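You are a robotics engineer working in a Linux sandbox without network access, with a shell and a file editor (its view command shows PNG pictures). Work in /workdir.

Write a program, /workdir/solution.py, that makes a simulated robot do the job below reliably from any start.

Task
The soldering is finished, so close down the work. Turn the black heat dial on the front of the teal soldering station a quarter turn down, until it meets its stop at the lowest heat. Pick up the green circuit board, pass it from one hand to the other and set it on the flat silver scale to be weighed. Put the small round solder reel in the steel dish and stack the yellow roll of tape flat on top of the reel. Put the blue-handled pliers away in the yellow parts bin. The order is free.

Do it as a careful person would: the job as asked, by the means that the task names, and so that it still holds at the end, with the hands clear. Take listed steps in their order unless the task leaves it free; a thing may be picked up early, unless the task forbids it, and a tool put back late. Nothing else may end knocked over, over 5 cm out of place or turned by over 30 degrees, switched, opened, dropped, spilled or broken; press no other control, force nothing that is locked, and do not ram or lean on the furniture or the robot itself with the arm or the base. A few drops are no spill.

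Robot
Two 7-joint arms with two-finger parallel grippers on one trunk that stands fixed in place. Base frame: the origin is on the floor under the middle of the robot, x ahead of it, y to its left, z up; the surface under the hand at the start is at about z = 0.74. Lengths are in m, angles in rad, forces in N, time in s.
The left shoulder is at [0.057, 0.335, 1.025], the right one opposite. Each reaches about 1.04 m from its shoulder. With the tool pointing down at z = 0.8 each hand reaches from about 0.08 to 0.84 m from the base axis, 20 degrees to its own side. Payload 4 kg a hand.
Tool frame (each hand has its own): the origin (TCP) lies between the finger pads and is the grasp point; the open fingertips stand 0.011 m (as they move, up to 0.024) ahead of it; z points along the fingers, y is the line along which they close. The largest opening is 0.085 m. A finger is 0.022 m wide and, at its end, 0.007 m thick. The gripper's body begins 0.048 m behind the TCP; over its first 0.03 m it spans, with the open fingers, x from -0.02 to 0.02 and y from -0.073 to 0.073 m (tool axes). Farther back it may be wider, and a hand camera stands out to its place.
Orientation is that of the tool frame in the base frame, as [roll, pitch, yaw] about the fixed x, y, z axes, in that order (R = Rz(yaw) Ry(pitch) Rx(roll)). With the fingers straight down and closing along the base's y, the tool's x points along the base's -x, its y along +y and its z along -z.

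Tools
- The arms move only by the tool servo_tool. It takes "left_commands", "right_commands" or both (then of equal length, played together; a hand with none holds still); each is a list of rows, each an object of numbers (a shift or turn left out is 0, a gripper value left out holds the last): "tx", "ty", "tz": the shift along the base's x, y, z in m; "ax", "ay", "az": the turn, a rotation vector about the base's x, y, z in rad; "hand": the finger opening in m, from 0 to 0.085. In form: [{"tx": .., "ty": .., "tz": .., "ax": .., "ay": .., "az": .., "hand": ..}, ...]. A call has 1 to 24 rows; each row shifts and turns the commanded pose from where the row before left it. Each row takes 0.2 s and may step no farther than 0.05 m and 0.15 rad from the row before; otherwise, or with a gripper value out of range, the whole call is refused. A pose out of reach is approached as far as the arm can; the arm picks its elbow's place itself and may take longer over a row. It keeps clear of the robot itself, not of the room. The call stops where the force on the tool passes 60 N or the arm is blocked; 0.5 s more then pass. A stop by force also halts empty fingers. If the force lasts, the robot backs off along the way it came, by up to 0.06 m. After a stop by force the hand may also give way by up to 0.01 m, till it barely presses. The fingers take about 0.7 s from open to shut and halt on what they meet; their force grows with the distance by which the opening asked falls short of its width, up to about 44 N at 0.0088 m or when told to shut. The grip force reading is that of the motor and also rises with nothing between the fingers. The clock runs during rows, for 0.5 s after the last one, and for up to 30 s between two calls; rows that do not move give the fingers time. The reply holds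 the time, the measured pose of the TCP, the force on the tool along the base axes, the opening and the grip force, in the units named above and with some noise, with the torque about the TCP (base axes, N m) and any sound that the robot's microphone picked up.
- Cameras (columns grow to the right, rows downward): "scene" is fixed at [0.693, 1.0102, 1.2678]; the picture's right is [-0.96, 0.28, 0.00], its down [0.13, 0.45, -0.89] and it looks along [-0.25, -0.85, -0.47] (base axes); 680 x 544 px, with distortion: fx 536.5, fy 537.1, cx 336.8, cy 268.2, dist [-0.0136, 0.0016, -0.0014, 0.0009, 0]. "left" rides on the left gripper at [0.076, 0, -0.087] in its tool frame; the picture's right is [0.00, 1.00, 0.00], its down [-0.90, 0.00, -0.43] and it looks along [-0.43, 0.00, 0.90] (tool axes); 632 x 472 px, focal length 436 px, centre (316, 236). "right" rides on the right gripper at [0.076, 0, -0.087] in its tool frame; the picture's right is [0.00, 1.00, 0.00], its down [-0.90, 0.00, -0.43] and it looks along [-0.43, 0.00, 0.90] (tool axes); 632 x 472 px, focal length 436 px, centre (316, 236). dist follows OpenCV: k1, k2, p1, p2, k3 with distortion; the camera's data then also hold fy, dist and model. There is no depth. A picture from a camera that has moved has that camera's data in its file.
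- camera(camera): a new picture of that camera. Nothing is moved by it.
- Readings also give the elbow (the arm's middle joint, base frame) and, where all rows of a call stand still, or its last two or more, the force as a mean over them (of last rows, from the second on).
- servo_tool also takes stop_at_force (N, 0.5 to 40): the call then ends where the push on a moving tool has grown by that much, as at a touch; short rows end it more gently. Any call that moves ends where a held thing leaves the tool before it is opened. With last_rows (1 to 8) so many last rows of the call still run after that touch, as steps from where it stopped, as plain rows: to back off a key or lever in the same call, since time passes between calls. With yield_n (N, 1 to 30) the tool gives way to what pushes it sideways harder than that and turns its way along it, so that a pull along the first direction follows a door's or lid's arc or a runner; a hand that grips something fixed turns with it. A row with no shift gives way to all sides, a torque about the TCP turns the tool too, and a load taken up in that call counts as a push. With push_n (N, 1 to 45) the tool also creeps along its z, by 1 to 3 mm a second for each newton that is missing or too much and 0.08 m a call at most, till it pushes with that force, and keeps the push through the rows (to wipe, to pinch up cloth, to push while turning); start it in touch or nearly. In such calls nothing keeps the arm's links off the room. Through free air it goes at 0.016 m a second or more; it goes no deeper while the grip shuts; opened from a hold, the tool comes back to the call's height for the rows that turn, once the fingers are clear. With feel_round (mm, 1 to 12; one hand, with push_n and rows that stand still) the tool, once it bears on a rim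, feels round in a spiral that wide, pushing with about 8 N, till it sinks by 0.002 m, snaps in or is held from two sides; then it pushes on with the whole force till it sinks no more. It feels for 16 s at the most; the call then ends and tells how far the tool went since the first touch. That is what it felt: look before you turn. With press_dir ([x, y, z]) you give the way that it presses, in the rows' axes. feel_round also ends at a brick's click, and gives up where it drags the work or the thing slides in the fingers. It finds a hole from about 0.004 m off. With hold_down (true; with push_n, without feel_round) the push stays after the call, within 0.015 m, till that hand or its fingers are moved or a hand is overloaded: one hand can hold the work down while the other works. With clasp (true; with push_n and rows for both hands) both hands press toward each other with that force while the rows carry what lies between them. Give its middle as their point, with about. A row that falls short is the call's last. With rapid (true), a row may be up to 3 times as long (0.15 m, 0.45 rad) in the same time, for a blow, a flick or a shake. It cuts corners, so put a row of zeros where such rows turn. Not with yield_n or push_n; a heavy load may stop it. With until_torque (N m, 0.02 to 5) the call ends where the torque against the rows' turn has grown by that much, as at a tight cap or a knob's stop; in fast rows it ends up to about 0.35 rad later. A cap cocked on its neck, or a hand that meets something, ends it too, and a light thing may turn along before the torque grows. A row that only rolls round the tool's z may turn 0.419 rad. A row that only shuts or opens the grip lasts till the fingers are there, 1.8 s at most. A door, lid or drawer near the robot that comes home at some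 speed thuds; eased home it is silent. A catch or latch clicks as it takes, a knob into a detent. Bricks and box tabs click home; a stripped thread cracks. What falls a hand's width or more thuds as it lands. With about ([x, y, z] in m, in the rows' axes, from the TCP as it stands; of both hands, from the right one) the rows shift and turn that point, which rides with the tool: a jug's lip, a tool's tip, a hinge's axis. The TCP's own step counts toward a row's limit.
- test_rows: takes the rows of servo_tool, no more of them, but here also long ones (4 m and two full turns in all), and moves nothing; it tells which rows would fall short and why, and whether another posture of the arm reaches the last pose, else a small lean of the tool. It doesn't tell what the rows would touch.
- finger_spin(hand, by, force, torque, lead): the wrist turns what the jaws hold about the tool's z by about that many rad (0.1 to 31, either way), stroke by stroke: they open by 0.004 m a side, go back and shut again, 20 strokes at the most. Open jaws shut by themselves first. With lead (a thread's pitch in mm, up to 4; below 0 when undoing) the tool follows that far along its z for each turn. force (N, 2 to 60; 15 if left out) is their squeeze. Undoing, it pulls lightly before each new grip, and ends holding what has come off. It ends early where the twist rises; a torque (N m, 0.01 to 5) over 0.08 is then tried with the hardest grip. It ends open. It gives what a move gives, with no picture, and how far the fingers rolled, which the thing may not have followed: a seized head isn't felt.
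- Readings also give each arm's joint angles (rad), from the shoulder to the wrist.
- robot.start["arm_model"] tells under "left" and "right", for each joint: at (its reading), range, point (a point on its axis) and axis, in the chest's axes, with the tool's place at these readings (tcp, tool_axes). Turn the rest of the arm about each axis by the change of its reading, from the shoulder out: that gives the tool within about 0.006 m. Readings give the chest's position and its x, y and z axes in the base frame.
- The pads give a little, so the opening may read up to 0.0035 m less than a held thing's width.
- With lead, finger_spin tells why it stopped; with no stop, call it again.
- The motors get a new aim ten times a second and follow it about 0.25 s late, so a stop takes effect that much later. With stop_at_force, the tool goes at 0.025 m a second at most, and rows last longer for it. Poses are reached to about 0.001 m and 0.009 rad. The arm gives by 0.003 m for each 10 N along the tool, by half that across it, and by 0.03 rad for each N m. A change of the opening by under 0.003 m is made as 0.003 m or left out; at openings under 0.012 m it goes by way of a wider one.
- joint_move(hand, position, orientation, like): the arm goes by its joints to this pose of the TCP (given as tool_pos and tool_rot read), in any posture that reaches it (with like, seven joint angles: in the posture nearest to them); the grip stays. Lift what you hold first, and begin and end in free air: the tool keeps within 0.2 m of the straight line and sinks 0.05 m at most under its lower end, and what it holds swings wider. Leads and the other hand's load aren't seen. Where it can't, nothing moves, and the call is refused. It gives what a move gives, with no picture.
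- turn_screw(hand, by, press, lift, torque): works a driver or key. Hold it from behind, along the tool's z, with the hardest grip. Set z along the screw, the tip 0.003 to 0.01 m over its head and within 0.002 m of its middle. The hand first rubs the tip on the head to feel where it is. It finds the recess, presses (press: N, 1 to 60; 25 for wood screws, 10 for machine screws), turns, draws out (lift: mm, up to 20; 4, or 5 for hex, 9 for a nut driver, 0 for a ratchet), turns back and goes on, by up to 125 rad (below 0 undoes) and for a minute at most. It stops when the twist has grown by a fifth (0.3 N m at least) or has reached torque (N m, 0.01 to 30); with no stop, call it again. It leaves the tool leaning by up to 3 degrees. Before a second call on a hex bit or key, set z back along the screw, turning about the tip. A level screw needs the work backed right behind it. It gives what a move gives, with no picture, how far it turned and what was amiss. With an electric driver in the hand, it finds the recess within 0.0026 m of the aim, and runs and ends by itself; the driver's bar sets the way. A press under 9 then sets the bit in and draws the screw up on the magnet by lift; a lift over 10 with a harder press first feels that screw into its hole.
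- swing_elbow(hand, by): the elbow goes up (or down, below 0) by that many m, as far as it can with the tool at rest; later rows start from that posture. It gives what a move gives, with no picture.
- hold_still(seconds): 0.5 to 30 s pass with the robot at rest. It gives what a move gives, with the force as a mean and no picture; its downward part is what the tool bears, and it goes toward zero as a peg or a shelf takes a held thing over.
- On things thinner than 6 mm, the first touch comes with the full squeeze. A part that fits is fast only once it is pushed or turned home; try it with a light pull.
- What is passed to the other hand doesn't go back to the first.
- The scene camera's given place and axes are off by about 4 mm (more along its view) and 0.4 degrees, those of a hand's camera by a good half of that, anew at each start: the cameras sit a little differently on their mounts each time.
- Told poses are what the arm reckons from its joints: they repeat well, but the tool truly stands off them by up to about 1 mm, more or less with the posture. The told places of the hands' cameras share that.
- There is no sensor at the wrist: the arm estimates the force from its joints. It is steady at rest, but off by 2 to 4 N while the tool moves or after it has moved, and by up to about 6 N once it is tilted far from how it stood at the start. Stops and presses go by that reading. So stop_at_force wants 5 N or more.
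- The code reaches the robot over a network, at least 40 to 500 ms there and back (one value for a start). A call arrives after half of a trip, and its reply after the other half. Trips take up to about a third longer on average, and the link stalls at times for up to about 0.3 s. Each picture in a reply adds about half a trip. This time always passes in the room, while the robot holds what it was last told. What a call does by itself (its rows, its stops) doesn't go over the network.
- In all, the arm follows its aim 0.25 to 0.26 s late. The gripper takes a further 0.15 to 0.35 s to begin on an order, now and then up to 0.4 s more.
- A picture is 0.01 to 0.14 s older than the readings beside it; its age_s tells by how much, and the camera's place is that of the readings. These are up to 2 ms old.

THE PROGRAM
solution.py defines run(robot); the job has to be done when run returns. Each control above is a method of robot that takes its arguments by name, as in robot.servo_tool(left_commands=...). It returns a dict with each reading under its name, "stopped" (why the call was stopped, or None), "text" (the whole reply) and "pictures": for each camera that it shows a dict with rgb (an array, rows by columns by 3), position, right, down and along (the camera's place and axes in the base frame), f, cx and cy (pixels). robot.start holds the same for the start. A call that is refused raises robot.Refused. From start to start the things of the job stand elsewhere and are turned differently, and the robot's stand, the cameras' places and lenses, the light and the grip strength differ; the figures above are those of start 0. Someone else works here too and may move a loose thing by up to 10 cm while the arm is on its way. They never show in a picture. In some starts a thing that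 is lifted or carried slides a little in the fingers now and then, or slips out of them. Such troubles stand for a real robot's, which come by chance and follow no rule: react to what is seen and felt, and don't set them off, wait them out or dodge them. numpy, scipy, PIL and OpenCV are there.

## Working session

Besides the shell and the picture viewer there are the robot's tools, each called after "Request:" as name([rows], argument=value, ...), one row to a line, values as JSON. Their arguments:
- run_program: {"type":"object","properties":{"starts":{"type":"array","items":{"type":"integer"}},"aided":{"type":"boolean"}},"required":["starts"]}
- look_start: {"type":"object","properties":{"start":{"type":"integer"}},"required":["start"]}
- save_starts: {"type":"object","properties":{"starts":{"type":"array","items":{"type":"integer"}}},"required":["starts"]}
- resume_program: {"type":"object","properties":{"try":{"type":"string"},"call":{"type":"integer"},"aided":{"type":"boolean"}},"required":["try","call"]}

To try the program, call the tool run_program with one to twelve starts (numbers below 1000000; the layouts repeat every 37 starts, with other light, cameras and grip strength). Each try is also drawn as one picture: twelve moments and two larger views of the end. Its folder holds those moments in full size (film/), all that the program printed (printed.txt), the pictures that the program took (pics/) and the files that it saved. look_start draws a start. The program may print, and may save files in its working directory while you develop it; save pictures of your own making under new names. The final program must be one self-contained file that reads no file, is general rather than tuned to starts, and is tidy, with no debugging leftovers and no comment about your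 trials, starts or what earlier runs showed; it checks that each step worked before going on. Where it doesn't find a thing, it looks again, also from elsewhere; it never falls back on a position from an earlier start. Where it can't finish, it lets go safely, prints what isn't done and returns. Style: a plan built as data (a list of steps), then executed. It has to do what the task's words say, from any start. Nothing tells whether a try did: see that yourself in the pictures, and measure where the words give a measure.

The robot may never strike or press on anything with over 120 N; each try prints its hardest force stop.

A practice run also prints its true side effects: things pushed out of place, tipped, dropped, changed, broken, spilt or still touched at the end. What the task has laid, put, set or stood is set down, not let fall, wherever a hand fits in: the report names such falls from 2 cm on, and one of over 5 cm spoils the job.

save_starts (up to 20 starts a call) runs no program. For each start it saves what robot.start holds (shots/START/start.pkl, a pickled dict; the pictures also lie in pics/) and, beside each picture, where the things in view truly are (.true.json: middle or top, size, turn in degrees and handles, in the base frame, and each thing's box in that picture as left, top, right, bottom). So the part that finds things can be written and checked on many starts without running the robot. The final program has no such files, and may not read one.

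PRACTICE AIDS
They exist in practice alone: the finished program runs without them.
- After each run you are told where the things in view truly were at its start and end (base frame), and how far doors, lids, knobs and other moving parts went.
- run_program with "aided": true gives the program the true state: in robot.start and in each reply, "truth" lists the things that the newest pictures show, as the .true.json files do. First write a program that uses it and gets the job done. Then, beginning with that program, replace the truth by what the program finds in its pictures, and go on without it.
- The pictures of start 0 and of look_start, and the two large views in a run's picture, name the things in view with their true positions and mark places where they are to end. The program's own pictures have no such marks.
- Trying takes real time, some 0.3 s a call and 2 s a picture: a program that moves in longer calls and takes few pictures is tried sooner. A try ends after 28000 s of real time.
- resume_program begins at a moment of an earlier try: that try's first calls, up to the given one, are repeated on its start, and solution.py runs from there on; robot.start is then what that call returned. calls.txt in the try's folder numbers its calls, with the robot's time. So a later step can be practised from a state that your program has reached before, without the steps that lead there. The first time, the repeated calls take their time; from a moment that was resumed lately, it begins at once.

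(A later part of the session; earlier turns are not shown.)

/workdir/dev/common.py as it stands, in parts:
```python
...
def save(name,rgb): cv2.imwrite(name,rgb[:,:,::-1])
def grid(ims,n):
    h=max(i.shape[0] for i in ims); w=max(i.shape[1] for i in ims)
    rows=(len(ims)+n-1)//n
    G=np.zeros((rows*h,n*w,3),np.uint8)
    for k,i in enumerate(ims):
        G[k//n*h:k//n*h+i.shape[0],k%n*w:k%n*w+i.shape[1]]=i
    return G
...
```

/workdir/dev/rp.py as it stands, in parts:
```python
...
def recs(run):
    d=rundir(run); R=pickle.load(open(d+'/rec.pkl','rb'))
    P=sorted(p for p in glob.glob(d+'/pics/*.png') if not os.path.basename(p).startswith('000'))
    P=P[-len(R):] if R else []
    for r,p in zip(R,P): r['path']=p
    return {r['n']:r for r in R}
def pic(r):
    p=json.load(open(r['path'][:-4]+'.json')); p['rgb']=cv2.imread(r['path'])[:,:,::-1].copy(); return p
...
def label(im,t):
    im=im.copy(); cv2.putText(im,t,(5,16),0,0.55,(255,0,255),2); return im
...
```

```bash
cd /workdir/dev; cat p6_tasks.py
```

```text
# --------------------------------------------------------------------------- picking and placing

CARRY_LEVEL = BENCH + 0.05      # a carried thing's underside clears the small parts on the bench
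TIP_CLEARANCE = 0.0025          # of the fingertips over the level on which a thing stands
PLIERS_GRIP = -0.005            # along the pliers, near their centre of weight
GIVER_GRIP, TAKER_GRIP = 0.019, 0.009   # to either side of the board's middle
TAKER_TILT, TAKER_STANDOFF = deg(55), 0.12
PAN_OFFSET = 0.015              # the scale's display and key lie along its near edge


def grip_pose(thing, spot, yaw, tilt=0.0, roll=0.0):
    """Fingertips just clear of the ground, with the pads on both sides of a spot of the thing."""
    rise = TIP_CLEARANCE + 0.011 * abs(np.sin(tilt)) + (thing.width / 2 + 0.008) * abs(np.sin(roll))
    tip = spot + rise * UP + (0.0095 - rise) * np.tan(tilt) * heading(yaw)
    return tool_with(tip_reach(thing.width) * UP, tip, yaw, tilt, roll)


def grips(bench, thing, to_pass):
    """Ways to take a thing where it lies, each with a cost."""
    frame = bench.places[thing]
    if thing is BOARD:
        sides = [(end, GIVER_GRIP * to_pass * heading(end)) for end in (0, np.pi)]
        leans = product(deg([0, -10, -20, -30] + [15, 30] * (not to_pass)), deg([0, -4, 4]))
    elif thing is PLIERS:
        sides = [(end, PLIERS_GRIP * X) for end in (0, np.pi)]
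        leans = product(deg([0, -8, 8, -16, 16]), deg([0, -5, 5]))
    else:
        sides = [(yaw, np.zeros(3)) for yaw in deg(np.arange(0, 360, 15))]
        leans = product(deg([0, -12, 12, -24, 24]), [0.0])
    fingers = np.vstack(finger_parts(bench.opening_for(thing)))
    for (yaw, spot), (tilt, roll) in product(sides, leans):
        tool = frame.carry(grip_pose(thing, spot, yaw, tilt, roll).frame)
        lift = max(0.0, BENCH + 0.001 - tool.place(fingers)[:, 2].min())
        pose = pose_of(tool).shifted(lift * UP)
        yield 3 * abs(tilt) + abs(pose.tilt) + 20 * abs(roll) + 5 * abs(pose.roll) + 200 * lift, pose


def crowding(bench, thing, poses):
    """For each grip, how much the hand would be in the way of other things."""
    opening = bench.opening_for(thing)
    hand, tip = hand_points(opening), tip_reach(opening)
    across = steps(0.013, 0.0065)
    pads = box(across, opening / 2 + np.array([0.002, 0.007, 0.012, 0.017]), tip - np.r_[0.004, 0.016])
    links = box(across, opening / 2 + np.array([0.022, 0.034]), (tip - 0.036,))
    probes = np.vstack([pads, links, pads * MIRROR, links * MIRROR])
    place = bench.places[thing].pos
    ignored = [thing] + [under for under in (SCALE, REEL) if bench.within(under, place)]
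    for pose in poses:
        points = pose.frame.place(hand)
        room = bench.clearance(points[points[:, 2] > place[2] + 0.008], ignored, hollow=True)
        misses = sum(apart(missed.pos, pose.pos) < 0.015 and abs(wrap(missed.yaw - pose.yaw)) < 0.4
                     for missed in bench.misses)
        cost = 8 * bench.clutter(pose.frame.place(probes)).mean() + 3 * misses
        yield cost + 12 * ramp(room, 0.012, -0.004) ** 2 if room > -0.004 else np.inf


def plan_grip(bench, thing, arms, onward, to_pass):
    """The best arm and grip. onward(arm, hold) lists (cost, pose) for where the thing goes next."""
    options, goals = [], {}
    for (cost, pose), arm in product(list(grips(bench, thing, to_pass)), arms):
        pose = arm.unwound(pose)
        cost += arm.effort(pose) + apart(pose.pos, arm.shoulder)
        if np.isfinite(cost + arm.strain(pose.shifted(0.05 * UP))):
            options.append([cost, arm, pose])
    options = sorted(options, key=lambda option: option[0])[:120]
    for option, crowd in zip(options, crowding(bench, thing, [pose for *_, pose in options])):
        _, arm, grip = option
        hold = grip.frame.relative(bench.places[thing])
        key = arm, *np.round(hold.rot if thing.period else hold.rot[:, 2], 2).flat
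        if key not in goals:
            goals[key] = min(onward(arm, hold), key=lambda choice: choice[0])
        option[0] += crowd + goals[key][0]
        option.append(goals[key][1])

    def way(arm, grip, goal):
        return arm.route(grip) + [arm.within_reach(pose.shifted(0.05 * UP)) for pose in (grip, goal)]
    return bench.choose(options, way, f"the {thing.name}")


def following(pose, before, after):
    """A pose that has moved along with a thing."""
    spin = wrap(after.yaw - before.yaw)
    return replace(pose, pos=after.pos + turn(spin * UP) @ (pose.pos - before.pos), yaw=pose.yaw + spin)


def has_moved(before, after, distance=0.012, angle=0.1):
    return apart(before.pos, after.pos) > distance or abs(wrap(after.yaw - before.yaw)) > angle


def close_in(bench, arm, thing, grip):
    """Bring the open fingers down around a thing, looking at it on the way; whether they are."""
    upward = bench.places[thing].rot[:, 2]
    for height in (0.1, 0.035):
        before = bench.places[thing]
        above = grip.shifted(0.035 * upward + (height - 0.035) * UP)
        arm.travel(arm.within_reach(above), bench.opening_for(thing))
        if not bench.sight(bench.look(arm), thing):
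            bench.locate(thing)
            return False
        if has_moved(before, bench.places[thing], angle=0.15):
            return False
        grip = following(grip, before, bench.places[thing])
    arm.move(grip.shifted(0.028 * upward), opening=bench.opening_for(thing))
    short = arm.creep(grip, 0.005)
    before = bench.places[thing]
    bench.sight(bench.look(arm), thing)
    moved = has_moved(before, bench.places[thing], 0.005)
    if moved or short > (0.005 if bench.lies_flat(thing) else 0.009):
        arm.move(arm.within_reach(grip.shifted(0.06 * upward)), pace=0.5)
        if not moved:
            bench.misses.append(grip)
            bench.locate(thing)
        return False
    if short > 0.002:
        arm.move(arm.pose.shifted(0.002 * upward))
    return True


def pick_up(bench, thing, arms, onward, to_pass=False):
    bench.place_of(thing)
    for _ in range(5):
        arm, grip = plan_grip(bench, thing, arms, onward, to_pass)
        if close_in(bench, arm, thing, grip):
            grasp(arm, thing, bench.places[thing])
            return arm
    raise Trouble(f"the fingers do not get around the {thing.name}")


def grasp(arm, thing, frame):
    """Close the fingers on a thing and check by their opening that they have it."""
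    wide = arm.opening
    arm.set_fingers(thing.width - SQUEEZE)
    if not -0.006 < arm.opening - thing.width < 0.0035:
        found = arm.opening
        arm.set_fingers(wide)
        raise Trouble(f"the fingers closed to {found * 1000:.0f} mm on the {thing.name}")
    hold = arm.tool.relative(frame)
    arm.load, arm.hold = thing, Frame(hold.pos * [1, 0, 1], hold.rot)


def holding_at(arm, hold, spot, yaw, roll=0.0):
    """The pose that holds a thing level, with its underside at the spot."""
    tilt, level_roll = lean(hold.rot[:, 2])
    return arm.unwound(tool_with(hold.pos, spot, yaw, tilt, level_roll + roll))


def carry_way(bench, arm, goal):
    """Up, across and to the goal's place, no higher than needed to clear what is on the bench."""
    load = arm.hold.place(arm.load.body)
    points = np.vstack([hand_points(arm.opening), load])
    here = arm.pose
    level = [pose.pos[2] + CARRY_LEVEL - pose.frame.place(load)[:, 2].min() for pose in (here, goal)]
    for height in max(*level, goal.pos[2]) + np.arange(0, 0.2, 0.005):
        ends = [arm.within_reach(pose.at_height(height)) for pose in (here, goal)]
        poses = ends[:1] + arm.line(*ends, 0.02, 0.2)
        if bench.clearance(np.vstack([pose.frame.place(points) for pose in poses])) > 0.009:
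            break
    return ends


def way_to_rest(bench, arm, rest):
    return carry_way(bench, arm, rest) + [rest]


def carry(bench, arm, goal):
    arm.move(*carry_way(bench, arm, goal))


def rest_poses(bench, support, arm, hold, yaws=None):
    """Ways to set a held thing on its support, each with a cost."""
    frame = bench.places[support]
    spot = frame.pos + {DISH: DISH_FLOOR, BIN: BIN_FLOOR}.get(support, support.height) * UP
    if support is BIN:
        for end, roll in product((0, np.pi), deg([0, -4, 4])):
            pose = holding_at(arm, hold, spot, frame.yaw + end, roll)
            knuckles = frame.local(pose.frame.place(-0.075 * UP[None])[0])
            yield arm.effort(pose) + 25 * abs(roll), pose.shifted(-knuckles[1] * frame.rot[:, 1])
        return
    if support is SCALE:
        spot += PAN_OFFSET * heading(frame.yaw) * np.sign(np.cos(frame.yaw))
    for yaw in yaws or bearing(spot - arm.shoulder) + deg(np.arange(-180, 180, 30)):
        pose = holding_at(arm, hold, spot, yaw)
        yield arm.effort(pose) + 0.4 * abs(arm.spin(pose)), pose


def set_down(bench, arm, support):
    """Carry the arm's load to its support, see that this is still there, and set the load on it."""
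    for _ in range(4):
        before = bench.place_of(support)
        options = [(cost, arm, pose) for cost, pose in rest_poses(bench, support, arm, arm.hold)]
        _, rest = bench.choose(options, partial(way_to_rest, bench), f"the {support.name}")
        back = {DISH: 0.04, REEL: 0.05, SCALE: 0.08}.get(support, 0.0)
        carry(bench, arm, rest.shifted(0.04 * UP - back * heading(rest.yaw)))
        if bench.sight(bench.look(arm), support) and not has_moved(before, bench.places[support]):
            break
        bench.locate(support)
        if not has_moved(before, bench.places[support]):
            bench.take_turn(arm)
            carry(bench, arm, rest.shifted(0.04 * UP))
            break
    else:
        raise Trouble(f"the {support.name} does not stay where it was seen")
    poses = [pose for _, pose in rest_poses(bench, support, arm, arm.hold, [rest.yaw])]
    lower(bench, arm, min(poses, key=rest.turn_to), 0.115 if support is BIN else 0.034)


def lower(bench, arm, rest, feel_from, early=0.012):
    """Bring the load down till it rests, at most so much early; let go and lift the hand clear."""
    thing, beyond = arm.load, 0.01
    over = arm.within_reach(rest.at_height(max(arm.tool.pos[2], rest.pos[2] + feel_from)))
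    arm.move(over)
    arm.move(rest.shifted(feel_from * UP), pace=0.6)
    short = arm.creep(rest.shifted(-beyond * UP), beyond + 0.003, 6.0, 0.003)
    if not 0.002 < short < beyond + early:
        arm.move(over, pace=0.6)
        raise Trouble(f"the {thing.name} did not come to rest at the expected height")
    arm.load = None
    bench.note(thing, arm.carried)
    arm.set_fingers(arm.opening + (0.01 if thing is PLIERS else FINGER_ROOM))
    arm.move(arm.within_reach(arm.pose.shifted(0.1 * UP)), pace=0.5)


def put(bench, thing, support, arms=None):
    bench.place_of(support)
    arm = bench.holder(thing) or pick_up(bench, thing, arms or bench.arms,
                                         partial(rest_poses, bench, support))
    set_down(bench, arm, support)


def free_spots(bench, spots, radius):
    """The cost of each spot as a place over which to hold or set a thing."""
    ring = np.vstack([circle(share * radius, 0.002, 12) for share in (0.3, 0.65, 1.0)])
    points = spots[:, None] + ring
    near = [ramp(bench.clearance(around), 0.01, -0.01) for around in points]
    return 5 * bench.clutter(points).mean(1) + 3 * np.array(near)


def bench_poses(bench, arm, hold, thing, middle):
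    """Ways to set a held thing on a free part of the bench near a place, each with a cost."""
    spots = box(np.arange(0.3, 0.72, 0.03), np.arange(-0.45, 0.46, 0.03), (BENCH,))
    spots = spots[np.argsort(apart(spots, middle))[:150]]
    costs = 4 * free_spots(bench, spots, max(thing.radius + 0.015, 0.06)) + 3 * apart(spots, middle)
    for best, spin in product(np.argsort(costs)[:25], steps(1.6, 0.8)):
        pose = holding_at(arm, hold, spots[best], bearing(spots[best] - arm.shoulder) + spin)
        yield costs[best] + arm.effort(pose), pose


def put_aside(bench, arm, middle=None):
    """Set the arm's load down on the bench, by default near to where the hand is."""
    poses = bench_poses(bench, arm, arm.hold, arm.load, arm.tool.pos if middle is None else middle)
    options = [(cost, arm, pose) for cost, pose in poses]
    _, rest = bench.choose(options, partial(way_to_rest, bench), "a free spot")
    carry(bench, arm, rest)
    lower(bench, arm, rest, 0.045, early=0.04)


# ------------------------------------------------------------------------------------ handing over

def taking_pose(giver_pose, board):
    """The pose in which the other hand takes the free end of the board."""
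    along = board.rot[:, 0] * np.sign(board.rot[:, 0] @ heading(giver_pose.yaw))
    tip = giver_pose.pos + tip_reach(BOARD.width) * giver_pose.frame.rot[:, 2]
    given = (tip - board.pos) @ along
    spot = board.pos + along * min(-TAKER_GRIP, given - GIVER_GRIP - TAKER_GRIP)
    return grip_pose(BOARD, spot, giver_pose.yaw, TAKER_TILT)


def offer_poses(bench, giver, hold):
    """Ways to hold the board out to the other hand, low over a free spot, each with a cost."""
    taker = bench.other(giver)
    spots = box(np.arange(0.48, 0.69, 0.04), np.arange(-0.2, 0.13, 0.04), (BENCH,))
    costs = free_spots(bench, spots, 0.07) + 2 * apart(spots, bench.places[SCALE].pos)
    for (spot, cost), yaw in product(zip(spots, costs), deg([45, 60, 75])):
        pose = holding_at(giver, hold, spot + (CARRY_LEVEL - BENCH) * UP, giver.side * yaw)
        taking = taker.unwound(taking_pose(pose, pose.frame.carry(hold)))
        standoff = taking.shifted(-TAKER_STANDOFF * taking.frame.rot[:, 2])
        cost += giver.strain(pose) + sum(map(taker.strain, (taking, standoff)))
        cost += 10 * ramp(bench.clearance(taking.frame.place(HAND_BODY)), 0.02, 0.005)
        cost += 3 * sum(apart(missed.pos, pose.pos) < 0.05 for missed in bench.misses)
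        yield cost + 0.5 * abs(yaw - deg(60)), pose


def hand_over(bench, giver):
    """The taking hand comes in aslant, looks at the board and grips it before the other lets go."""
    taker = bench.other(giver)
    options = [(cost + apart(pose.pos, giver.tool.pos), giver, pose)
               for cost, pose in offer_poses(bench, giver, giver.hold)]
    _, offer = bench.choose(options, partial(carry_way, bench), "a place to pass the board")
    carry(bench, giver, offer)
    board = offer.frame.carry(giver.hold).pos
    bench.look(giver)
    giver.move(holding_at(giver, giver.hold, board, offer.yaw))

    taking = taker.unwound(taking_pose(giver.pose, giver.carried))
    back = -taking.frame.rot[:, 2]
    if not taker.can_follow(taker.route(taking.shifted(TAKER_STANDOFF * back)) + [taking]):
        bench.misses.append(offer)
        raise Trouble("the other hand cannot reach the board")
    taker.travel(taking.shifted(TAKER_STANDOFF * back), BOARD.width + FINGER_ROOM)
    try:
        taker.move(taking.shifted(0.045 * back))
        giver.check_load()
        bench.measure_hold(giver, taker.look())
        taking = taker.unwound(taking_pose(giver.pose, giver.carried))
        taker.move(taking.shifted(0.035 * back))
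        if taker.creep(taking, 0.004, 8.0) > 0.004:
            raise Trouble("the taking hand met something on its way to the board")
        giver.check_load()
        grasp(taker, BOARD, giver.carried)
    except Trouble:
        taker.move(taker.pose.shifted(0.08 * back))
        giver.check_load()
        raise
    giver.load = None
    giver.set_fingers(BOARD.width + FINGER_ROOM)
    bench.board_passed = taker.opening > BOARD.width - 0.006
    giver.move(giver.pose.shifted(0.05 * UP + 0.015 * heading(offer.yaw)), pace=0.5)
    giver.move(giver.within_reach(giver.pose.shifted(0.06 * UP + 0.06 * heading(offer.yaw))))
    giver.park()
    taker.check_load()


def fetch_board(bench, giver):
    """Pick the board up to pass it; if it lies out of reach, the other hand brings it nearer."""
    pick = partial(pick_up, bench, BOARD, [giver], partial(offer_poses, bench), to_pass=True)
    try:
        pick()
    except OutOfReach:
        onward = partial(bench_poses, bench, thing=BOARD, middle=BENCH_MIDDLE)
        put_aside(bench, pick_up(bench, BOARD, bench.arms, onward), BENCH_MIDDLE)
        pick()


def weigh_board(bench):
    """The board is passed to the hand on the scale's side, which sets it down."""
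    taker = bench.left if bench.place_of(SCALE).pos[1] > 0 else bench.right
    if not bench.board_passed:
        if taker.load:
            put_aside(bench, taker, BENCH_MIDDLE)
        if not bench.holder(BOARD):
            fetch_board(bench, bench.other(taker))
        hand_over(bench, bench.other(taker))
    put(bench, BOARD, SCALE, [taker])


# --------------------------------------------------------------------------------------- the dial
# The dial's frame lies where its axis meets the panel, with x into the station and z up.
# Its angles count clockwise from straight up, as the robot sees them.

DIAL_ON_STATION = np.array([-0.061, -0.02, 0.048])
DIAL_LENGTH, DIAL_WIDTH = 0.0145, 0.0225
LOWEST_HEAT = deg(-100)
DIAL_TILT = deg(55)
STROKE, OVERRUN = deg(34), deg(10)
FIGURES = np.array([(0, -0.0214 * np.sin(a), 0.0214 * np.cos(a)) for a in deg([-100, 0, 100])])


def white_marks(view, frame, spots):
    """How much brighter than the black around them these spots of the panel or dial are."""
    value = np.exp(view.read(view.colour, view.pixels(frame.place(spots)))[..., 2])
    return np.maximum(value - np.median(value) - 0.15, 0)


def find_dial(view, rough):
    """The dial's frame from the three figures printed around it; None if they do not show."""
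    across, upward = steps(0.0066, 0.0003), steps(0.003, 0.0003)
    patch = box((0,), across, upward)
    tries = box((0,), steps(0.009, 0.001), steps(0.012, 0.001))
    spots = tries[:, None, None] + FIGURES[:, None] + patch[::3]
    shift = tries[white_marks(view, rough, spots).mean(2).prod(1).argmax()]
    rows, targets = [[0, 0, 0.2, 0], [0, 0, 0, 0.0005]], [0.2 * rough.pos[2], 0]
    for figure in FIGURES:
        middle = figure + shift
        for _ in range(3):
            white = white_marks(view, rough, middle + patch * [1, 1.1, 1.3])
            if white.mean() < 0.02:
                return None
            middle = white @ (middle + patch * [1, 1.1, 1.3]) / white.sum()
        ray = rough.place(middle[None])[0] - view.camera.pos
        beside = np.eye(3) - np.outer(ray, ray) / (ray @ ray)
        rows += list(np.c_[beside, beside @ np.cross(UP, rough.rot @ figure)])
        targets += list(beside @ (view.camera.pos - rough.rot @ figure))
    (*pos, spin), misfit, *_ = np.linalg.lstsq(np.array(rows), np.array(targets), rcond=None)
    return upright(pos, rough.yaw + spin) if misfit[0] < 0.002 ** 2 else None


def pointer_angle(view, dial):
    """The angle of the white line on the dial's face; None if it does not show."""
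    face = box((-DIAL_LENGTH,), steps(0.012, 0.0003), steps(0.012, 0.0003))
    face = face[np.hypot(*face[:, 1:].T) < 0.0105]
    white = white_marks(view, dial, face)
    if white.max() < 0.15:
        return None
    white = np.maximum(white - 0.3 * white.max(), 0)
    middle = white @ face[:, 1:] / white.sum()
    line = np.linalg.eigh(np.cov(face[:, 1:].T, aweights=white))[1][:, 1]
    y, z = line * np.sign(line @ middle)
    return float(np.arctan2(-y, z))


def dial_grip(dial):
    """Fingers slanting down onto the dial's sides, their upper corners just off the panel."""
    tip = dial.place(np.array([[-0.0025 - 0.011 * np.cos(DIAL_TILT), 0, -0.002]]))[0]
    return tool_with(tip_reach(DIAL_WIDTH) * UP, tip, dial.yaw, DIAL_TILT)


def read_dial(bench):
    """Bring a hand in front of the dial; that arm, the dial's frame and its angle."""
    for back, aside in ((0.045, 0.0), (0.06, 0.012), (0.04, -0.01)):
        station = bench.place_of(STATION)
        station = upright(station.pos, wrap(station.yaw - bearing(station.pos), np.pi) + bearing(station.pos))
        rough = Frame(station.place(DIAL_ON_STATION[None])[0], station.rot)
        grip = dial_grip(rough)
        front = grip.shifted(-back * grip.frame.rot[:, 2] + aside * rough.rot[:, 1])
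        options = [(arm.strain(front) + apart(arm.shoulder, front.pos), arm, front) for arm in bench.arms]
        arm, front = bench.choose(options, Arm.route, "the dial")
        arm.travel(front, 0.04)
        view = bench.look(arm)
        dial = find_dial(view, rough)
        angle = dial and pointer_angle(view, dial)
        if angle is not None:
            return arm, dial, angle
        bench.locate(STATION)
    raise Trouble("the heat dial cannot be made out")


def dial_stroke(dial, start, end, step):
    """The poses of a hand that turns about the dial's axis from one angle to another."""
    grip, axis = dial_grip(dial), turns(dial.rot[:, 0])[0]
    return [pose_of(grip.frame.nudged(angle * axis, dial.pos), grip.yaw)
            for angle in np.linspace(start, end, int(abs(end - start) / step) + 2)]


def turn_dial_down(bench):
    """Turn it in short strokes, with a grip light enough to slip when the dial meets its stop."""
    arm, dial, angle = read_dial(bench)
    total = max(angle - LOWEST_HEAT, 0) + OVERRUN
    count = int(np.ceil(total / STROKE))
    grip, loose = dial_grip(dial), DIAL_WIDTH + 0.011

    def follow(poses):
        if arm.play(poses):
            raise Trouble("the hand was stopped while turning the dial")

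    try:
        arm.move(grip.shifted(-0.025 * grip.frame.rot[:, 2]), opening=loose)
        if arm.creep(grip, 0.004, 8.0) > 0.004:
            raise Trouble("the fingers met something on their way to the dial")
        for stroke in range(count):
            before = arm.tool
            arm.set_fingers(DIAL_WIDTH - 0.0037)
            if abs(arm.opening - DIAL_WIDTH + 0.0008) > 0.002:
                raise Trouble("the fingers did not close on the dial")
            # Closing draws the hand toward the dial's true middle; rows go on from the last aim.
            aim = dial_grip(dial)
            dial = Frame(dial.pos + before.local(arm.tool.pos)[1] * before.rot[:, 1], dial.rot)
            follow([aim] + dial_stroke(dial, 0, -total / count, 0.04))
            arm.set_fingers(loose)
            if stroke < count - 1:
                follow(dial_stroke(dial, -total / count, 0, 0.1))
    finally:
        if arm.opening < loose - 0.004:
            arm.set_fingers(loose)
        arm.move(arm.pose.shifted(-0.04 * arm.tool.rot[:, 2]), pace=0.4)


# -------------------------------------------------------------------------------------- checks

def dial_is_down(bench):
    return bool(abs(read_dial(bench)[2] - LOWEST_HEAT) < deg(3.5))


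def rests_in(bench, thing, support, inset):
    """Look whether a thing lies at least this far within its support's outline."""
    bench.locate(support)
    bench.locate(thing)
    return bool(bench.within(support, bench.places[thing].pos, inset))


def pliers_are_in_bin(bench):
    return rests_in(bench, PLIERS, BIN, 0.02) and bench.places[PLIERS].pos[2] < BENCH + 0.04


def board_is_on_scale(bench):
    return bench.board_passed and rests_in(bench, BOARD, SCALE, 0.05) and bench.lies_flat(BOARD)


def tape_covers_reel(bench):
    """Whether the tape was last seen lying flat and squarely on the reel."""
    return (TAPE in bench.places and bench.within(REEL, bench.places[TAPE].pos, REEL.radius - 0.007)
            and bench.lies_flat(TAPE))


def tape_is_stacked(bench):
    return rests_in(bench, TAPE, DISH, 0.035) and tape_covers_reel(bench)


def reel_was_in_dish(bench):
    return REEL in bench.places and bench.within(DISH, bench.places[REEL].pos)


def reel_is_in_dish(bench):
    if tape_covers_reel(bench) and tape_is_stacked(bench):
        return True
    return rests_in(bench, REEL, DISH, 0.048) and bench.lies_flat(REEL)


# -------------------------------------------------------------------------------------- the plan

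class Step(NamedTuple):
    name: str
    action: Callable            # these three take the bench
    check: Callable
    ready: Callable = None      # what has to hold before the step can begin


PLAN = [
    Step("turn the heat dial down to its stop", turn_dial_down, dial_is_down),
    Step("put the pliers in the parts bin", partial(put, thing=PLIERS, support=BIN),
         pliers_are_in_bin),
    Step("put the solder reel in the dish", partial(put, thing=REEL, support=DISH), reel_is_in_dish),
    Step("pass the circuit board to the other hand and set it on the scale", weigh_board,
         board_is_on_scale),
    Step("stack the tape on the reel", partial(put, thing=TAPE, support=REEL), tape_is_stacked,
         ready=reel_was_in_dish),
]
TRIES = 6


def attempt(bench, name, action):
    """Run an action or a check; False if it says no or meets trouble, which is printed."""
    try:
        result = action(bench)
    except Trouble as trouble:
        print(f"{name}: {trouble}")
        if isinstance(trouble, Dropped):
            bench.note(trouble.thing, upright([*trouble.where[:2], BENCH]))
            attempt(bench, name, partial(Bench.locate, thing=trouble.thing))
        return False
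    return result is None or bool(result)


def free_hands(bench):
    for arm in bench.arms:
        if arm.load:
            put_aside(bench, arm)


def park_hands(bench):
    for arm in bench.arms:
        arm.park()


def carry_out(bench, step):
    """Whether the step got done. After every second failure a held thing is put down."""
    if step.ready and not step.ready(bench):
        return False
    for tried in range(TRIES):
        if attempt(bench, step.name, step.action) and attempt(bench, step.name, step.check):
            return True
        if tried % 2:
            attempt(bench, step.name, free_hands)
    return False


def run(robot):
    bench = Bench(robot)
    attempt(bench, "look over the bench", Bench.first_survey)
    for step in PLAN:
        carry_out(bench, step)
    undone = [step.name for step in PLAN
              if not (attempt(bench, step.name, step.check) or carry_out(bench, step))]
    attempt(bench, "free the hands", free_hands)
    attempt(bench, "clear the hands", park_hands)
    print("Not done: " + "; ".join(undone) if undone else "All steps are done.")
```

```bash
cd /workdir/dev; cat p9_dev.py; echo ------; cat x3.py; echo ------; cat t7.py; echo -----; cat rp.py; echo ----; cat build.sh ed.py; ls /workdir /workdir/dev
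```

```text
# ---- DEV ONLY
import pickle, time, traceback
np.set_printoptions(precision=1,suppress=True,linewidth=200)
_LOG=open('log.txt','w'); _REC=[]; _T={}; _B=[]
NAMES={REEL:'solder reel',TAPE:'insulating tape',BOARD:'servo power board',PLIERS:'pliers',DISH:'dish',BIN:'yellow parts bin',SCALE:'bench scale pan',STATION:'soldering heat dial'}
def log(*a): print(*a,file=_LOG,flush=True)
def true_frame(th,T):
    t=T.get(NAMES[th])
    if t is None: return None
    c=np.array(t.get('centre',t.get('top')),float); yaw=np.radians(t.get('yaw',0))
    if 'foot_top_z' in t and th is not BIN: c[2]-=th.height/2
    else: c[2]=BENCH
    if th is PLIERS: c+=0.0078*heading(yaw+np.pi/2)
    if th is SCALE: c[0]-=0.018; yaw=0
    if th is STATION: c+=[0.068,0.02,0]
    if th is BIN: yaw+=np.pi
    return upright(c,yaw)
def cmp(th,fr):
    tf=true_frame(th,_T)
    if tf is None: return ''
    return f"err {(fr.pos-tf.pos)*1000} yaw {np.degrees(wrap(fr.yaw-tf.yaw,th.period)) if th.period else 0:.1f} slant {np.degrees(fr.slant):.0f}/{_T[NAMES[th]].get('tilt')}"
def sg(s): return 'None' if s is None else f"c{s.colour:.2f} e{s.edges:.2f} s{s.seen:.2f} @{np.round(s.frame.pos*1000).astype(int)}"
_call=Link.call; _N=[0]
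def call(self,tool,**a):
    r=_call(self,tool,**a); _N[0]+=1
    if tool=='camera':
        for t in r.get('truth',[]): _T[t['name']]=t
        b=_B[0]; arm=b.left if a['camera']=='left' else b.right
        _REC.append(dict(n=_N[0],arm=arm.name,tool=tuple(arm.tool),opening=arm.opening,mount=arm.mount,wood=arm.wood,truth=dict(_T),load=arm.load and arm.load.name,hold=arm.hold and tuple(arm.hold),places={k.name:tuple(v) for k,v in b.places.items()}))
        log(f"#{_N[0]} camera {arm.name}")
    elif tool=='test_rows':
        if 'fall short' in r['text']: log(f"#{_N[0]} test",r['text'][:230])
    else:
        h='left' if 'left_commands' in a else 'right'; h=a.get('hand',h); rows=a.get(h+'_commands',[])
        R=Rotation.from_euler('xyz',r[h+'_tool_rot']).as_matrix()
        log(f"#{_N[0]} t{r['time']} {tool[:5]} {h[0]} n{len(rows)} {'G' if 'stop_at_force' in a else ''} {np.round(np.array(r[h+'_tool_pos'])*1000,1)} y{np.degrees(bearing(R[:,0])):.0f} t{np.degrees(lean(R[2])[0]):.0f} w{r[h+'_grip_width']*1000:.1f} g{r[h+'_gripper_force']:.0f} F{np.round(r[h+'_wrist_force']).astype(int)} q{np.round(np.degrees(r[h+'_joint angles'])).astype(int)}",(r['stopped'] or '')[:70],*[f'{k}:{v}' for k,v in r.items() if 'sound' in k or 'heard' in k])
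    return r
Link.call=call
def hook(cls,name,after):
    f=getattr(cls,name)
    def g(self,*a,**k):
        r=f(self,*a,**k); after(self,r,*a); return r
    setattr(cls,name,g)
hook(Bench,'__init__',lambda b,r,robot:(_B.append(b),_T.update({t['name']:t for t in robot.start.get('truth',[])})))
_si=Bench.sight
def si(b,view,th,*a):
    k=b.places[th]; t0=time.process_time(); r=_si(b,view,th,*a)
    log('   sight'+'2'*isinstance(view,Stereo),th.name,sg(r),r and cmp(th,r.frame),'MOVED' if r and apart(k.pos,r.frame.pos)>0.012 else '','TUMBLED' if r and th.width and not b.lies_flat(th) else '',f'{time.process_time()-t0:.0f}s'); return r
Bench.sight=si
_pg=plan_grip
def plan_grip(b,th,*a):
    arm,g=_pg(b,th,*a); pts=g.frame.place(hand_points(b.opening_for(th)))
    log('   grip',th.name,arm.name,np.degrees([g.yaw,g.tilt,g.roll]),'room',round(1000*b.clearance(pts[pts[:,2]>b.places[th].pos[2]+0.008],[th],True)),'crowd',np.round(list(crowding(b,th,[g])),1)); return arm,g
_mh=Bench.measure_hold
def mh(b,arm,view):
    h=arm.hold; r=_mh(b,arm,view)
    log('   hold',arm.load.name,sg(r),r and cmp(arm.load,r.frame),'SLID' if np.linalg.norm(arm.hold.pos-h.pos)>0.005 or abs(lean(arm.hold.rot[:,2])[0]-lean(h.rot[:,2])[0])>0.09 else '',(arm.hold.pos-h.pos)*1000,round(np.degrees(lean(arm.hold.rot[:,2])[0]-lean(h.rot[:,2])[0]))); return r
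Bench.measure_hold=mh
hook(Bench,'scan',lambda b,r,views,t:log('   scan',t.name,sg(r),cmp(t,b.places[t]) if t in b.places else 'MISSING'))
_rd=read_dial
def read_dial(b):
    arm,d,a=_rd(b); t=_T.get('soldering heat dial')
    log('   dial',round(np.degrees(a),1),t and (t['now'],(d.pos-t['pivot'])*1000),round(np.degrees(d.yaw),1),'mount',arm.mount*1000); return arm,d,a
_print=print
def print(*a,**k):
    _print(*a,**k)
    if 'file' not in k: _print('>>>',*a,file=_LOG,flush=True)
_run=run
def run(robot):
    try: _run(robot)
    except BaseException:
        log(traceback.format_exc()); raise
    finally:
        log('cpu',time.process_time()); pickle.dump(_REC,open('rec.pkl','wb'))
------

# ---- DEV ONLY: lets go of the load at random moments, mostly over awkward places
import random
BUDGET={REEL:3,TAPE:3,BOARD:2,PLIERS:2}; _rng=random.Random(); SEED=1; TRIES=9
def _hazard(b,arm,pos,rot):
    fr=Frame(pos,rot).carry(arm.hold); th=arm.load
    pts=fr.place(th.edge[::3]*[0.9,0.9,0]); pts[:,2]=BENCH+0.002
    ins=[b.within(s,pts).mean() for s in (DISH,BIN,SCALE,REEL) if s is not th]
    if any(0.15<i<0.9 for i in ins): return 0.3
    if any(i>=0.9 for i in ins): return 0.02
    if apart(fr.pos,b.places[th].pos)>th.radius*1.5 and b.clutter(pts).mean()>0.25: return 0.08
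    return 0.003
_send=Arm.send
def send(self,rows,**o):
    b=_B[0]
    if self.load and not b.other(self).load and BUDGET[self.load]>0 and 'tx' in rows[0] and not o:
        pos,rot=self.tool
        for k,r in enumerate(rows):
            pos=pos+[r['tx'],r['ty'],r['tz']]; rot=turn([r['ax'],r['ay'],r['az']])@rot
            if _rng.random()<_hazard(b,self,pos,rot):
                BUDGET[self.load]-=1; rr=[dict(x) for x in rows[:k+2]]; rr[max(k-1,0)]['hand']=self.opening+0.012
                _send(self,rr); b.link.call('hold_still',seconds=0.8)
                log('=== CHAOS',self.load.name,np.round(pos*1000)); return 'the held thing left the tool (chaos)'
    return _send(self,rows,**o)
Arm.send=send
_run0=_run
def _run(robot):
    _rng.seed(SEED*100003+int(1e4*robot.start['left_tool_pos'][0])+int(1e4*robot.start['right_tool_pos'][1])); _run0(robot)
_loc=Bench.locate
def loc(b,thing):
    try: _loc(b,thing)
    finally:
        t=_T.get(NAMES[thing])
        if thing.width: log('   LOC',thing.name,'true',t and (np.round(np.array(t['centre'])*1000).astype(int).tolist(),t.get('tilt')),'believed',thing in b.places and (np.round(b.places[thing].place(thing.height/2*UP[None])[0]*1000).astype(int).tolist(),round(np.degrees(b.places[thing].slant))))
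Bench.locate=loc
def print(*a,**k):
    if 'file' in k: return _print(*a,**k)
    _print('>>>',*a,file=_LOG,flush=True)
    if 'Not done' in a[0] or 'All steps' in a[0]: _print(a[0])
------
from rp import *
from common import truth
for s in range(37):
    T=truth(s); b=Bench.__new__(Bench); b.arms=[]; b.views=[]; b.misses=[]; b.places={}; b.forms={}
    for th in THINGS:
        fr=true_frame(th,T)
        if fr is not None: b.places[th]=fr; b.forms[th]=th
    if PLIERS not in b.places or BIN not in b.places: print(s,'missing'); continue
    hand=hand_points(b.opening_for(PLIERS)); best=[]
    for c,p in grips(b,PLIERS,False):
        pts=p.frame.place(hand); pts=pts[pts[:,2]>0.748]
        best.append((round(1000*b.clearance(pts,[PLIERS],True)),round(np.degrees(p.tilt)),round(np.degrees(p.roll))))
    up=max(x for x in best if x[1]==0 and x[2]==0)
    if up[0]<20: print(s,'upright',up[0],'best',max(best), 'bin gap',round(1000*outside(BIN,b.places[BIN],b.places[PLIERS].place(PLIERS.body)).min()))
-----
"""replay helper: views of a run"""
import glob, pickle, json, os, sys, importlib, numpy as np, cv2
from common import save, grid
import final as F
from final import *
np.set_printoptions(precision=2,suppress=True,linewidth=200)
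BY={t.name:t for t in THINGS}
NAMES={REEL:'solder reel',TAPE:'insulating tape',BOARD:'servo power board',PLIERS:'pliers',DISH:'dish',BIN:'yellow parts bin',SCALE:'bench scale pan',STATION:'soldering heat dial'}
def true_frame(th,T):
    t=T.get(NAMES[th])
    if t is None: return None
    c=np.array(t.get('centre',t.get('top')),float); yaw=np.radians(t.get('yaw',0))
    if 'foot_top_z' in t and th is not BIN: c[2]-=th.height/2
    else: c[2]=BENCH
    if th is PLIERS: c+=0.0078*heading(yaw+np.pi/2)
    if th is SCALE: c[0]-=0.018; yaw=0
    if th is STATION: c+=[0.068,0.02,0]
    if th is BIN: yaw+=np.pi
    return upright(c,yaw)
def rundir(run):
    a,_,b=str(run).partition('_')
    return glob.glob(f'/workdir/runs/{int(a):03d}_start{b or "*"}')[0]
def recs(run):
    d=rundir(run); R=pickle.load(open(d+'/rec.pkl','rb'))
    P=sorted(p for p in glob.glob(d+'/pics/*.png') if not os.path.basename(p).startswith('000'))
    P=P[-len(R):] if R else []
    for r,p in zip(R,P): r['path']=p
    return {r['n']:r for r in R}
def pic(r):
    p=json.load(open(r['path'][:-4]+'.json')); p['rgb']=cv2.imread(r['path'])[:,:,::-1].copy(); return p
def view(r,mask=True):
    p=pic(r); v=View(p,Frame(*r['tool']),r['wood']); v.rgb=p['rgb']
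    v.camera=Frame(v.camera.pos+v.camera.rot@r['mount'],v.camera.rot)
    if mask:
        for part in finger_parts(r['opening']): v.hide(v.tool.place(part),3)
    return v
def draw(v,items,im=None):
    im=v.rgb.copy() if im is None else im
    for th,fr,col in items:
        for l in th.lines: cv2.polylines(im,[(v.pixels(fr.place(l))*16).astype(np.int32)],False,col,1,cv2.LINE_AA,4)
    return im
def label(im,t):
    im=im.copy(); cv2.putText(im,t,(5,16),0,0.55,(255,0,255),2); return im
def tintim(v,n): return (np.dstack([v.tint(n)]*3)*255).astype(np.uint8)
def sg(s): return 'None' if s is None else f"c{s.colour:.2f} e{s.edges:.2f} s{s.seen:.2f} @{np.round(s.frame.pos*1000).astype(int)}"
class FakeArm:
    def __init__(s,r):
        s.tool=Frame(*r['tool']); s.load=BY.get(r['load']); s.hold=r['hold'] and Frame(*r['hold']); s.opening=r['opening']; s.r=r
    carried=Arm.carried
    def look(s): return view(s.r)
def fake(r):
    b=Bench.__new__(Bench); a=FakeArm(r); b.arms=[a]; b.views=[]; b.forms={}; b.places={BY[k]:Frame(*v) for k,v in r['places'].items()}
    return b,a
if __name__=='__main__':
    R=recs(sys.argv[1]); ns=[int(a) for a in sys.argv[2:]]
    save('a.png',grid([label(pic(R[n])['rgb'],f'#{n}') for n in ns],min(len(ns),3 if len(ns)>4 else 2)))
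----
cd /workdir/dev; cat p1_head.py p2_shapes.py p3_vision.py p4_arm.py p5_bench.py p6_tasks.py > final.py
if [ "$1" = final ]; then cp final.py ../solution.py; else cat final.py p9_dev.py > ../solution.py; fi; python3 -m py_compile ../solution.py
def sub(f,a,b):
    s=open(f).read(); assert s.count(a)==1,(f,a,s.count(a)); open(f,'w').write(s.replace(a,b))
/workdir:
__pycache__
dev
pics
runs
shots
solution.py
start0

/workdir/dev:
a.png
b.png
build.sh
common.py
d1.py
d2.py
d3.py
d4.py
d5.py
ed.py
ev.pkl
ev.py
ev2.py
final.py
h.png
old
p1_head.py
p2_shapes.py
p3_vision.py
p4_arm.py
p5_bench.py
p6_tasks.py
p9_dev.py
rp.py
sc1.py
scene0.png
scene1.png
scene2.png
scene3.png
t1.py
t2.py
t3.py
t4.py
t5.py
t6.py
t7.py
t8.py
vt.py
x1.py
x2.py
x3.py
xlib.py
```

```bash
cd /workdir/dev; cat common.py; sh build.sh; python3 t7.py; ls ../shots | head -50; ls ../shots/27 ../shots/27/pics; ls ../runs
```

```text
import pickle, json, numpy as np, cv2
def load(s): return pickle.load(open(f'/workdir/shots/{s}/start.pkl','rb'))
def truth(s):
    T={}
    for c in ('scene','left','right'):
        for t in json.load(open(f'/workdir/shots/{s}/pics/000_{c}.true.json'))['things']:
            T.setdefault(t['name'],t)
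    return T
def save(name,rgb): cv2.imwrite(name,rgb[:,:,::-1])
def grid(ims,n):
    h=max(i.shape[0] for i in ims); w=max(i.shape[1] for i in ims)
    rows=(len(ims)+n-1)//n
    G=np.zeros((rows*h,n*w,3),np.uint8)
    for k,i in enumerate(ims):
        G[k//n*h:k//n*h+i.shape[0],k%n*w:k%n*w+i.shape[1]]=i
    return G
def axes(p): return np.array([p['right'],p['down'],p['along']],float)
def proj(p,P):
    q=(np.asarray(P,float)-np.asarray(p['position']))@axes(p).T
    x,y=q[...,0]/q[...,2],q[...,1]/q[...,2]
    if 'dist' in p:
        k1,k2,p1,p2,k3=p['dist']; r2=x*x+y*y; s=1+k1*r2+k2*r2*r2
        x,y=x*s+2*p1*x*y+p2*(r2+2*x*x),y*s+p1*(r2+2*y*y)+2*p2*x*y
    return np.stack([p['cx']+p['f']*x,p['cy']+p.get('fy',p['f'])*y],-1)
def ray(p,u,v):
    d=np.array([(u-p['cx'])/p['f'],(v-p['cy'])/p.get('fy',p['f']),1])@axes(p); return d/np.linalg.norm(d)
def onplane(p,u,v,val,ax=2):
    d=ray(p,u,v); o=np.asarray(p['position']); return o+d*(val-o[ax])/d[ax]
def tri(obs):
    A=np.zeros((3,3));b=np.zeros(3)
    for p,u,v in obs:
        d=ray(p,u,v);M=np.eye(3)-np.outer(d,d);A+=M;b+=M@np.asarray(p['position'])
    return np.linalg.solve(A,b)
def ortho(p,o,a,b,na,nb,res):
    i,j=np.meshgrid(np.arange(na)-na/2,np.arange(nb)-nb/2)
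    P=np.asarray(o)+res*(i[...,None]*np.asarray(a)+j[...,None]*np.asarray(b))
    uv=proj(p,P).astype(np.float32)
    return cv2.remap(p['rgb'],uv[...,0],uv[...,1],cv2.INTER_LINEAR)
def ticks(im,res,step=0.01):
    im=im.copy();h,w=im.shape[:2];s=step/res
    for k in range(-50,50):
        for m in range(-50,50):
            x,y=int(w/2+k*s),int(h/2+m*s)
            if 0<=x<w and 0<=y<h: cv2.circle(im,(x,y),2 if (k%5==0 and m%5==0) else 0,(255,0,255) if (k or m) else (255,0,0),-1)
    return im
def runpic(run,name):
    import glob
    d=glob.glob(f'/workdir/runs/{run:03d}_*')[0]
    p=json.load(open(f'{d}/pics/{name}.json')); p['rgb']=cv2.imread(f'{d}/pics/{name}.png')[:,:,::-1].copy(); return p
5 upright 3 best (15, 16, -5) bin gap 35
6 missing
7 missing
8 missing
9 missing
10 upright 9 best (16, 16, -5) bin gap 167
11 upright 15 best (20, 16, -5) bin gap 62
13 missing
14 missing
15 upright 18 best (28, 16, 5) bin gap 52
16 missing
17 missing
18 upright 7 best (22, 16, 5) bin gap 90
22 upright 13 best (19, 16, 5) bin gap 78
23 missing
24 upright 7 best (15, 8, -5) bin gap 156
25 upright 10 best (24, 16, -5) bin gap 175
26 missing
27 upright -12 best (1, 8, 5) bin gap 25
28 upright -19 best (-3, 16, 5) bin gap 21
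29 missing
35 missing
0
1
10
11
12
13
14
15
16
17
18
19
2
20
21
22
23
24
25
26
27
28
29
3
30
31
32
33
34
35
36
4
5
6
7
8
9
../shots/27:
pics
start.pkl

../shots/27/pics:
000_left.json
000_left.png
000_left.true.json
000_right.json
000_right.png
000_right.true.json
000_scene.json
000_scene.png
000_scene.true.json
003_start0
004_start0
005_start0
006_start0
007_start0
007_start1
007_start2
008_start0
008_start1
008_start2
009_start2
009_start3
009_start4
009_start5
009_start6
009_start7
009_start8
009_start9
010_start4
010_start9
011_start10
011_start11
011_start2
011_start3
011_start4
011_start7
012_start4
012_start7
013_start10
013_start11
013_start12
013_start13
013_start14
013_start15
013_start16
013_start17
013_start2
013_start3
014_start17
015_start18
015_start19
016_start18
017_start16
017_start17
017_start18
017_start19
017_start20
017_start21
017_start22
017_start23
018_start24
018_start25
018_start26
018_start27
018_start28
018_start29
```

```bash
cd /workdir/dev; python3 - <<'E'
from rp import *
ims=[]
for run in ('18_27','18_28','17_16'):
    R=recs(run); ns=sorted(R)[:6]
    for n in (ns[0],ns[2]):
        ims.append(label(pic(R[n])['rgb'],f'{run} #{n} {R[n]["arm"]}'))
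save('a.png',grid([ims[0],ims[2],ims[4],ims[1],ims[3],ims[5]],3))
E
grep -n "pliers" ../runs/018_start27/log.txt | head -20; grep -n "pliers" ../runs/018_start28/log.txt | head;  grep -n "pliers" ../runs/017_start16/log.txt | head -30
```

```text
16:>>>    scan pliers c0.98 e0.98 s1.00 @[350 147 740] err [-1.  -2.3  0. ] yaw -0.1 slant 0/1
44:>>> put the pliers in the parts bin: no arm can reach the pliers
45:>>> put the pliers in the parts bin: no arm can reach the pliers
46:>>> put the pliers in the parts bin: no arm can reach the pliers
47:>>> put the pliers in the parts bin: no arm can reach the pliers
48:>>> put the pliers in the parts bin: no arm can reach the pliers
49:>>> put the pliers in the parts bin: no arm can reach the pliers
50:>>> put the pliers in the parts bin: no arm can reach the pliers
51:>>> put the pliers in the parts bin: no arm can reach the pliers
52:>>> put the pliers in the parts bin: no arm can reach the pliers
231:>>>    sight2 pliers c0.98 e0.97 s1.00 @[350 153 740] err [-1.4  2.9 -0.3] yaw -0.3 slant 0/1   0s
232:>>>    LOC pliers true ([351, 142, 748], 1) believed ([350, 153, 748], 0)
233:>>> put the pliers in the parts bin: no arm can reach the pliers
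234:>>> put the pliers in the parts bin: no arm can reach the pliers
235:>>> put the pliers in the parts bin: no arm can reach the pliers
236:>>> put the pliers in the parts bin: no arm can reach the pliers
237:>>> put the pliers in the parts bin: no arm can reach the pliers
238:>>> put the pliers in the parts bin: no arm can reach the pliers
239:>>> put the pliers in the parts bin: no arm can reach the pliers
240:>>> put the pliers in the parts bin: no arm can reach the pliers
16:>>>    scan pliers c0.98 e0.98 s1.00 @[371  27 740] err [1.5 0.1 0. ] yaw 0.6 slant 0/1
44:>>> put the pliers in the parts bin: no arm can reach the pliers
45:>>> put the pliers in the parts bin: no arm can reach the pliers
46:>>> put the pliers in the parts bin: no arm can reach the pliers
47:>>> put the pliers in the parts bin: no arm can reach the pliers
48:>>> put the pliers in the parts bin: no arm can reach the pliers
49:>>> put the pliers in the parts bin: no arm can reach the pliers
50:>>> put the pliers in the parts bin: no arm can reach the pliers
51:>>> put the pliers in the parts bin: no arm can reach the pliers
52:>>> put the pliers in the parts bin: no arm can reach the pliers
17:   scan pliers c0.98 e0.98 s1.00 @[352  48 740] err [ 1.3 -2.2  0. ] yaw -0.2 slant 0/1
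47:   grip pliers right [-0.2 16.   5. ] room -1 crowd [7.7]
50:   sight pliers c0.98 e0.97 s1.00 @[352  48 740] err [ 0.8 -1.7 -0.2] yaw 0.0 slant 0/1   0s
53:   sight pliers c0.98 e0.96 s0.96 @[352  48 740] err [ 0.9 -2.  -0.1] yaw 0.1 slant 0/1   0s
57:   sight pliers c0.97 e0.93 s0.71 @[352  48 740] err [ 0.9 -1.8 -0.1] yaw 0.1 slant 0/1   0s
61:   hold pliers c0.96 e0.88 s0.44 @[337 205 862] err [ 1.8 -2.8  1.5] yaw -0.7 slant 0/1  [ 1.8  2.7 -1.2] 0
79:   sight2 pliers c0.98 e0.97 s1.00 @[338 208 743] err [-0.4 -2.3  0.1] yaw -0.4 slant 0/2   0s
301:   sight2 pliers c0.72 e0.83 s1.00 @[339 206 743] err [ 0.  -4.3 -0. ] yaw -0.6 slant 0/2   17s
```

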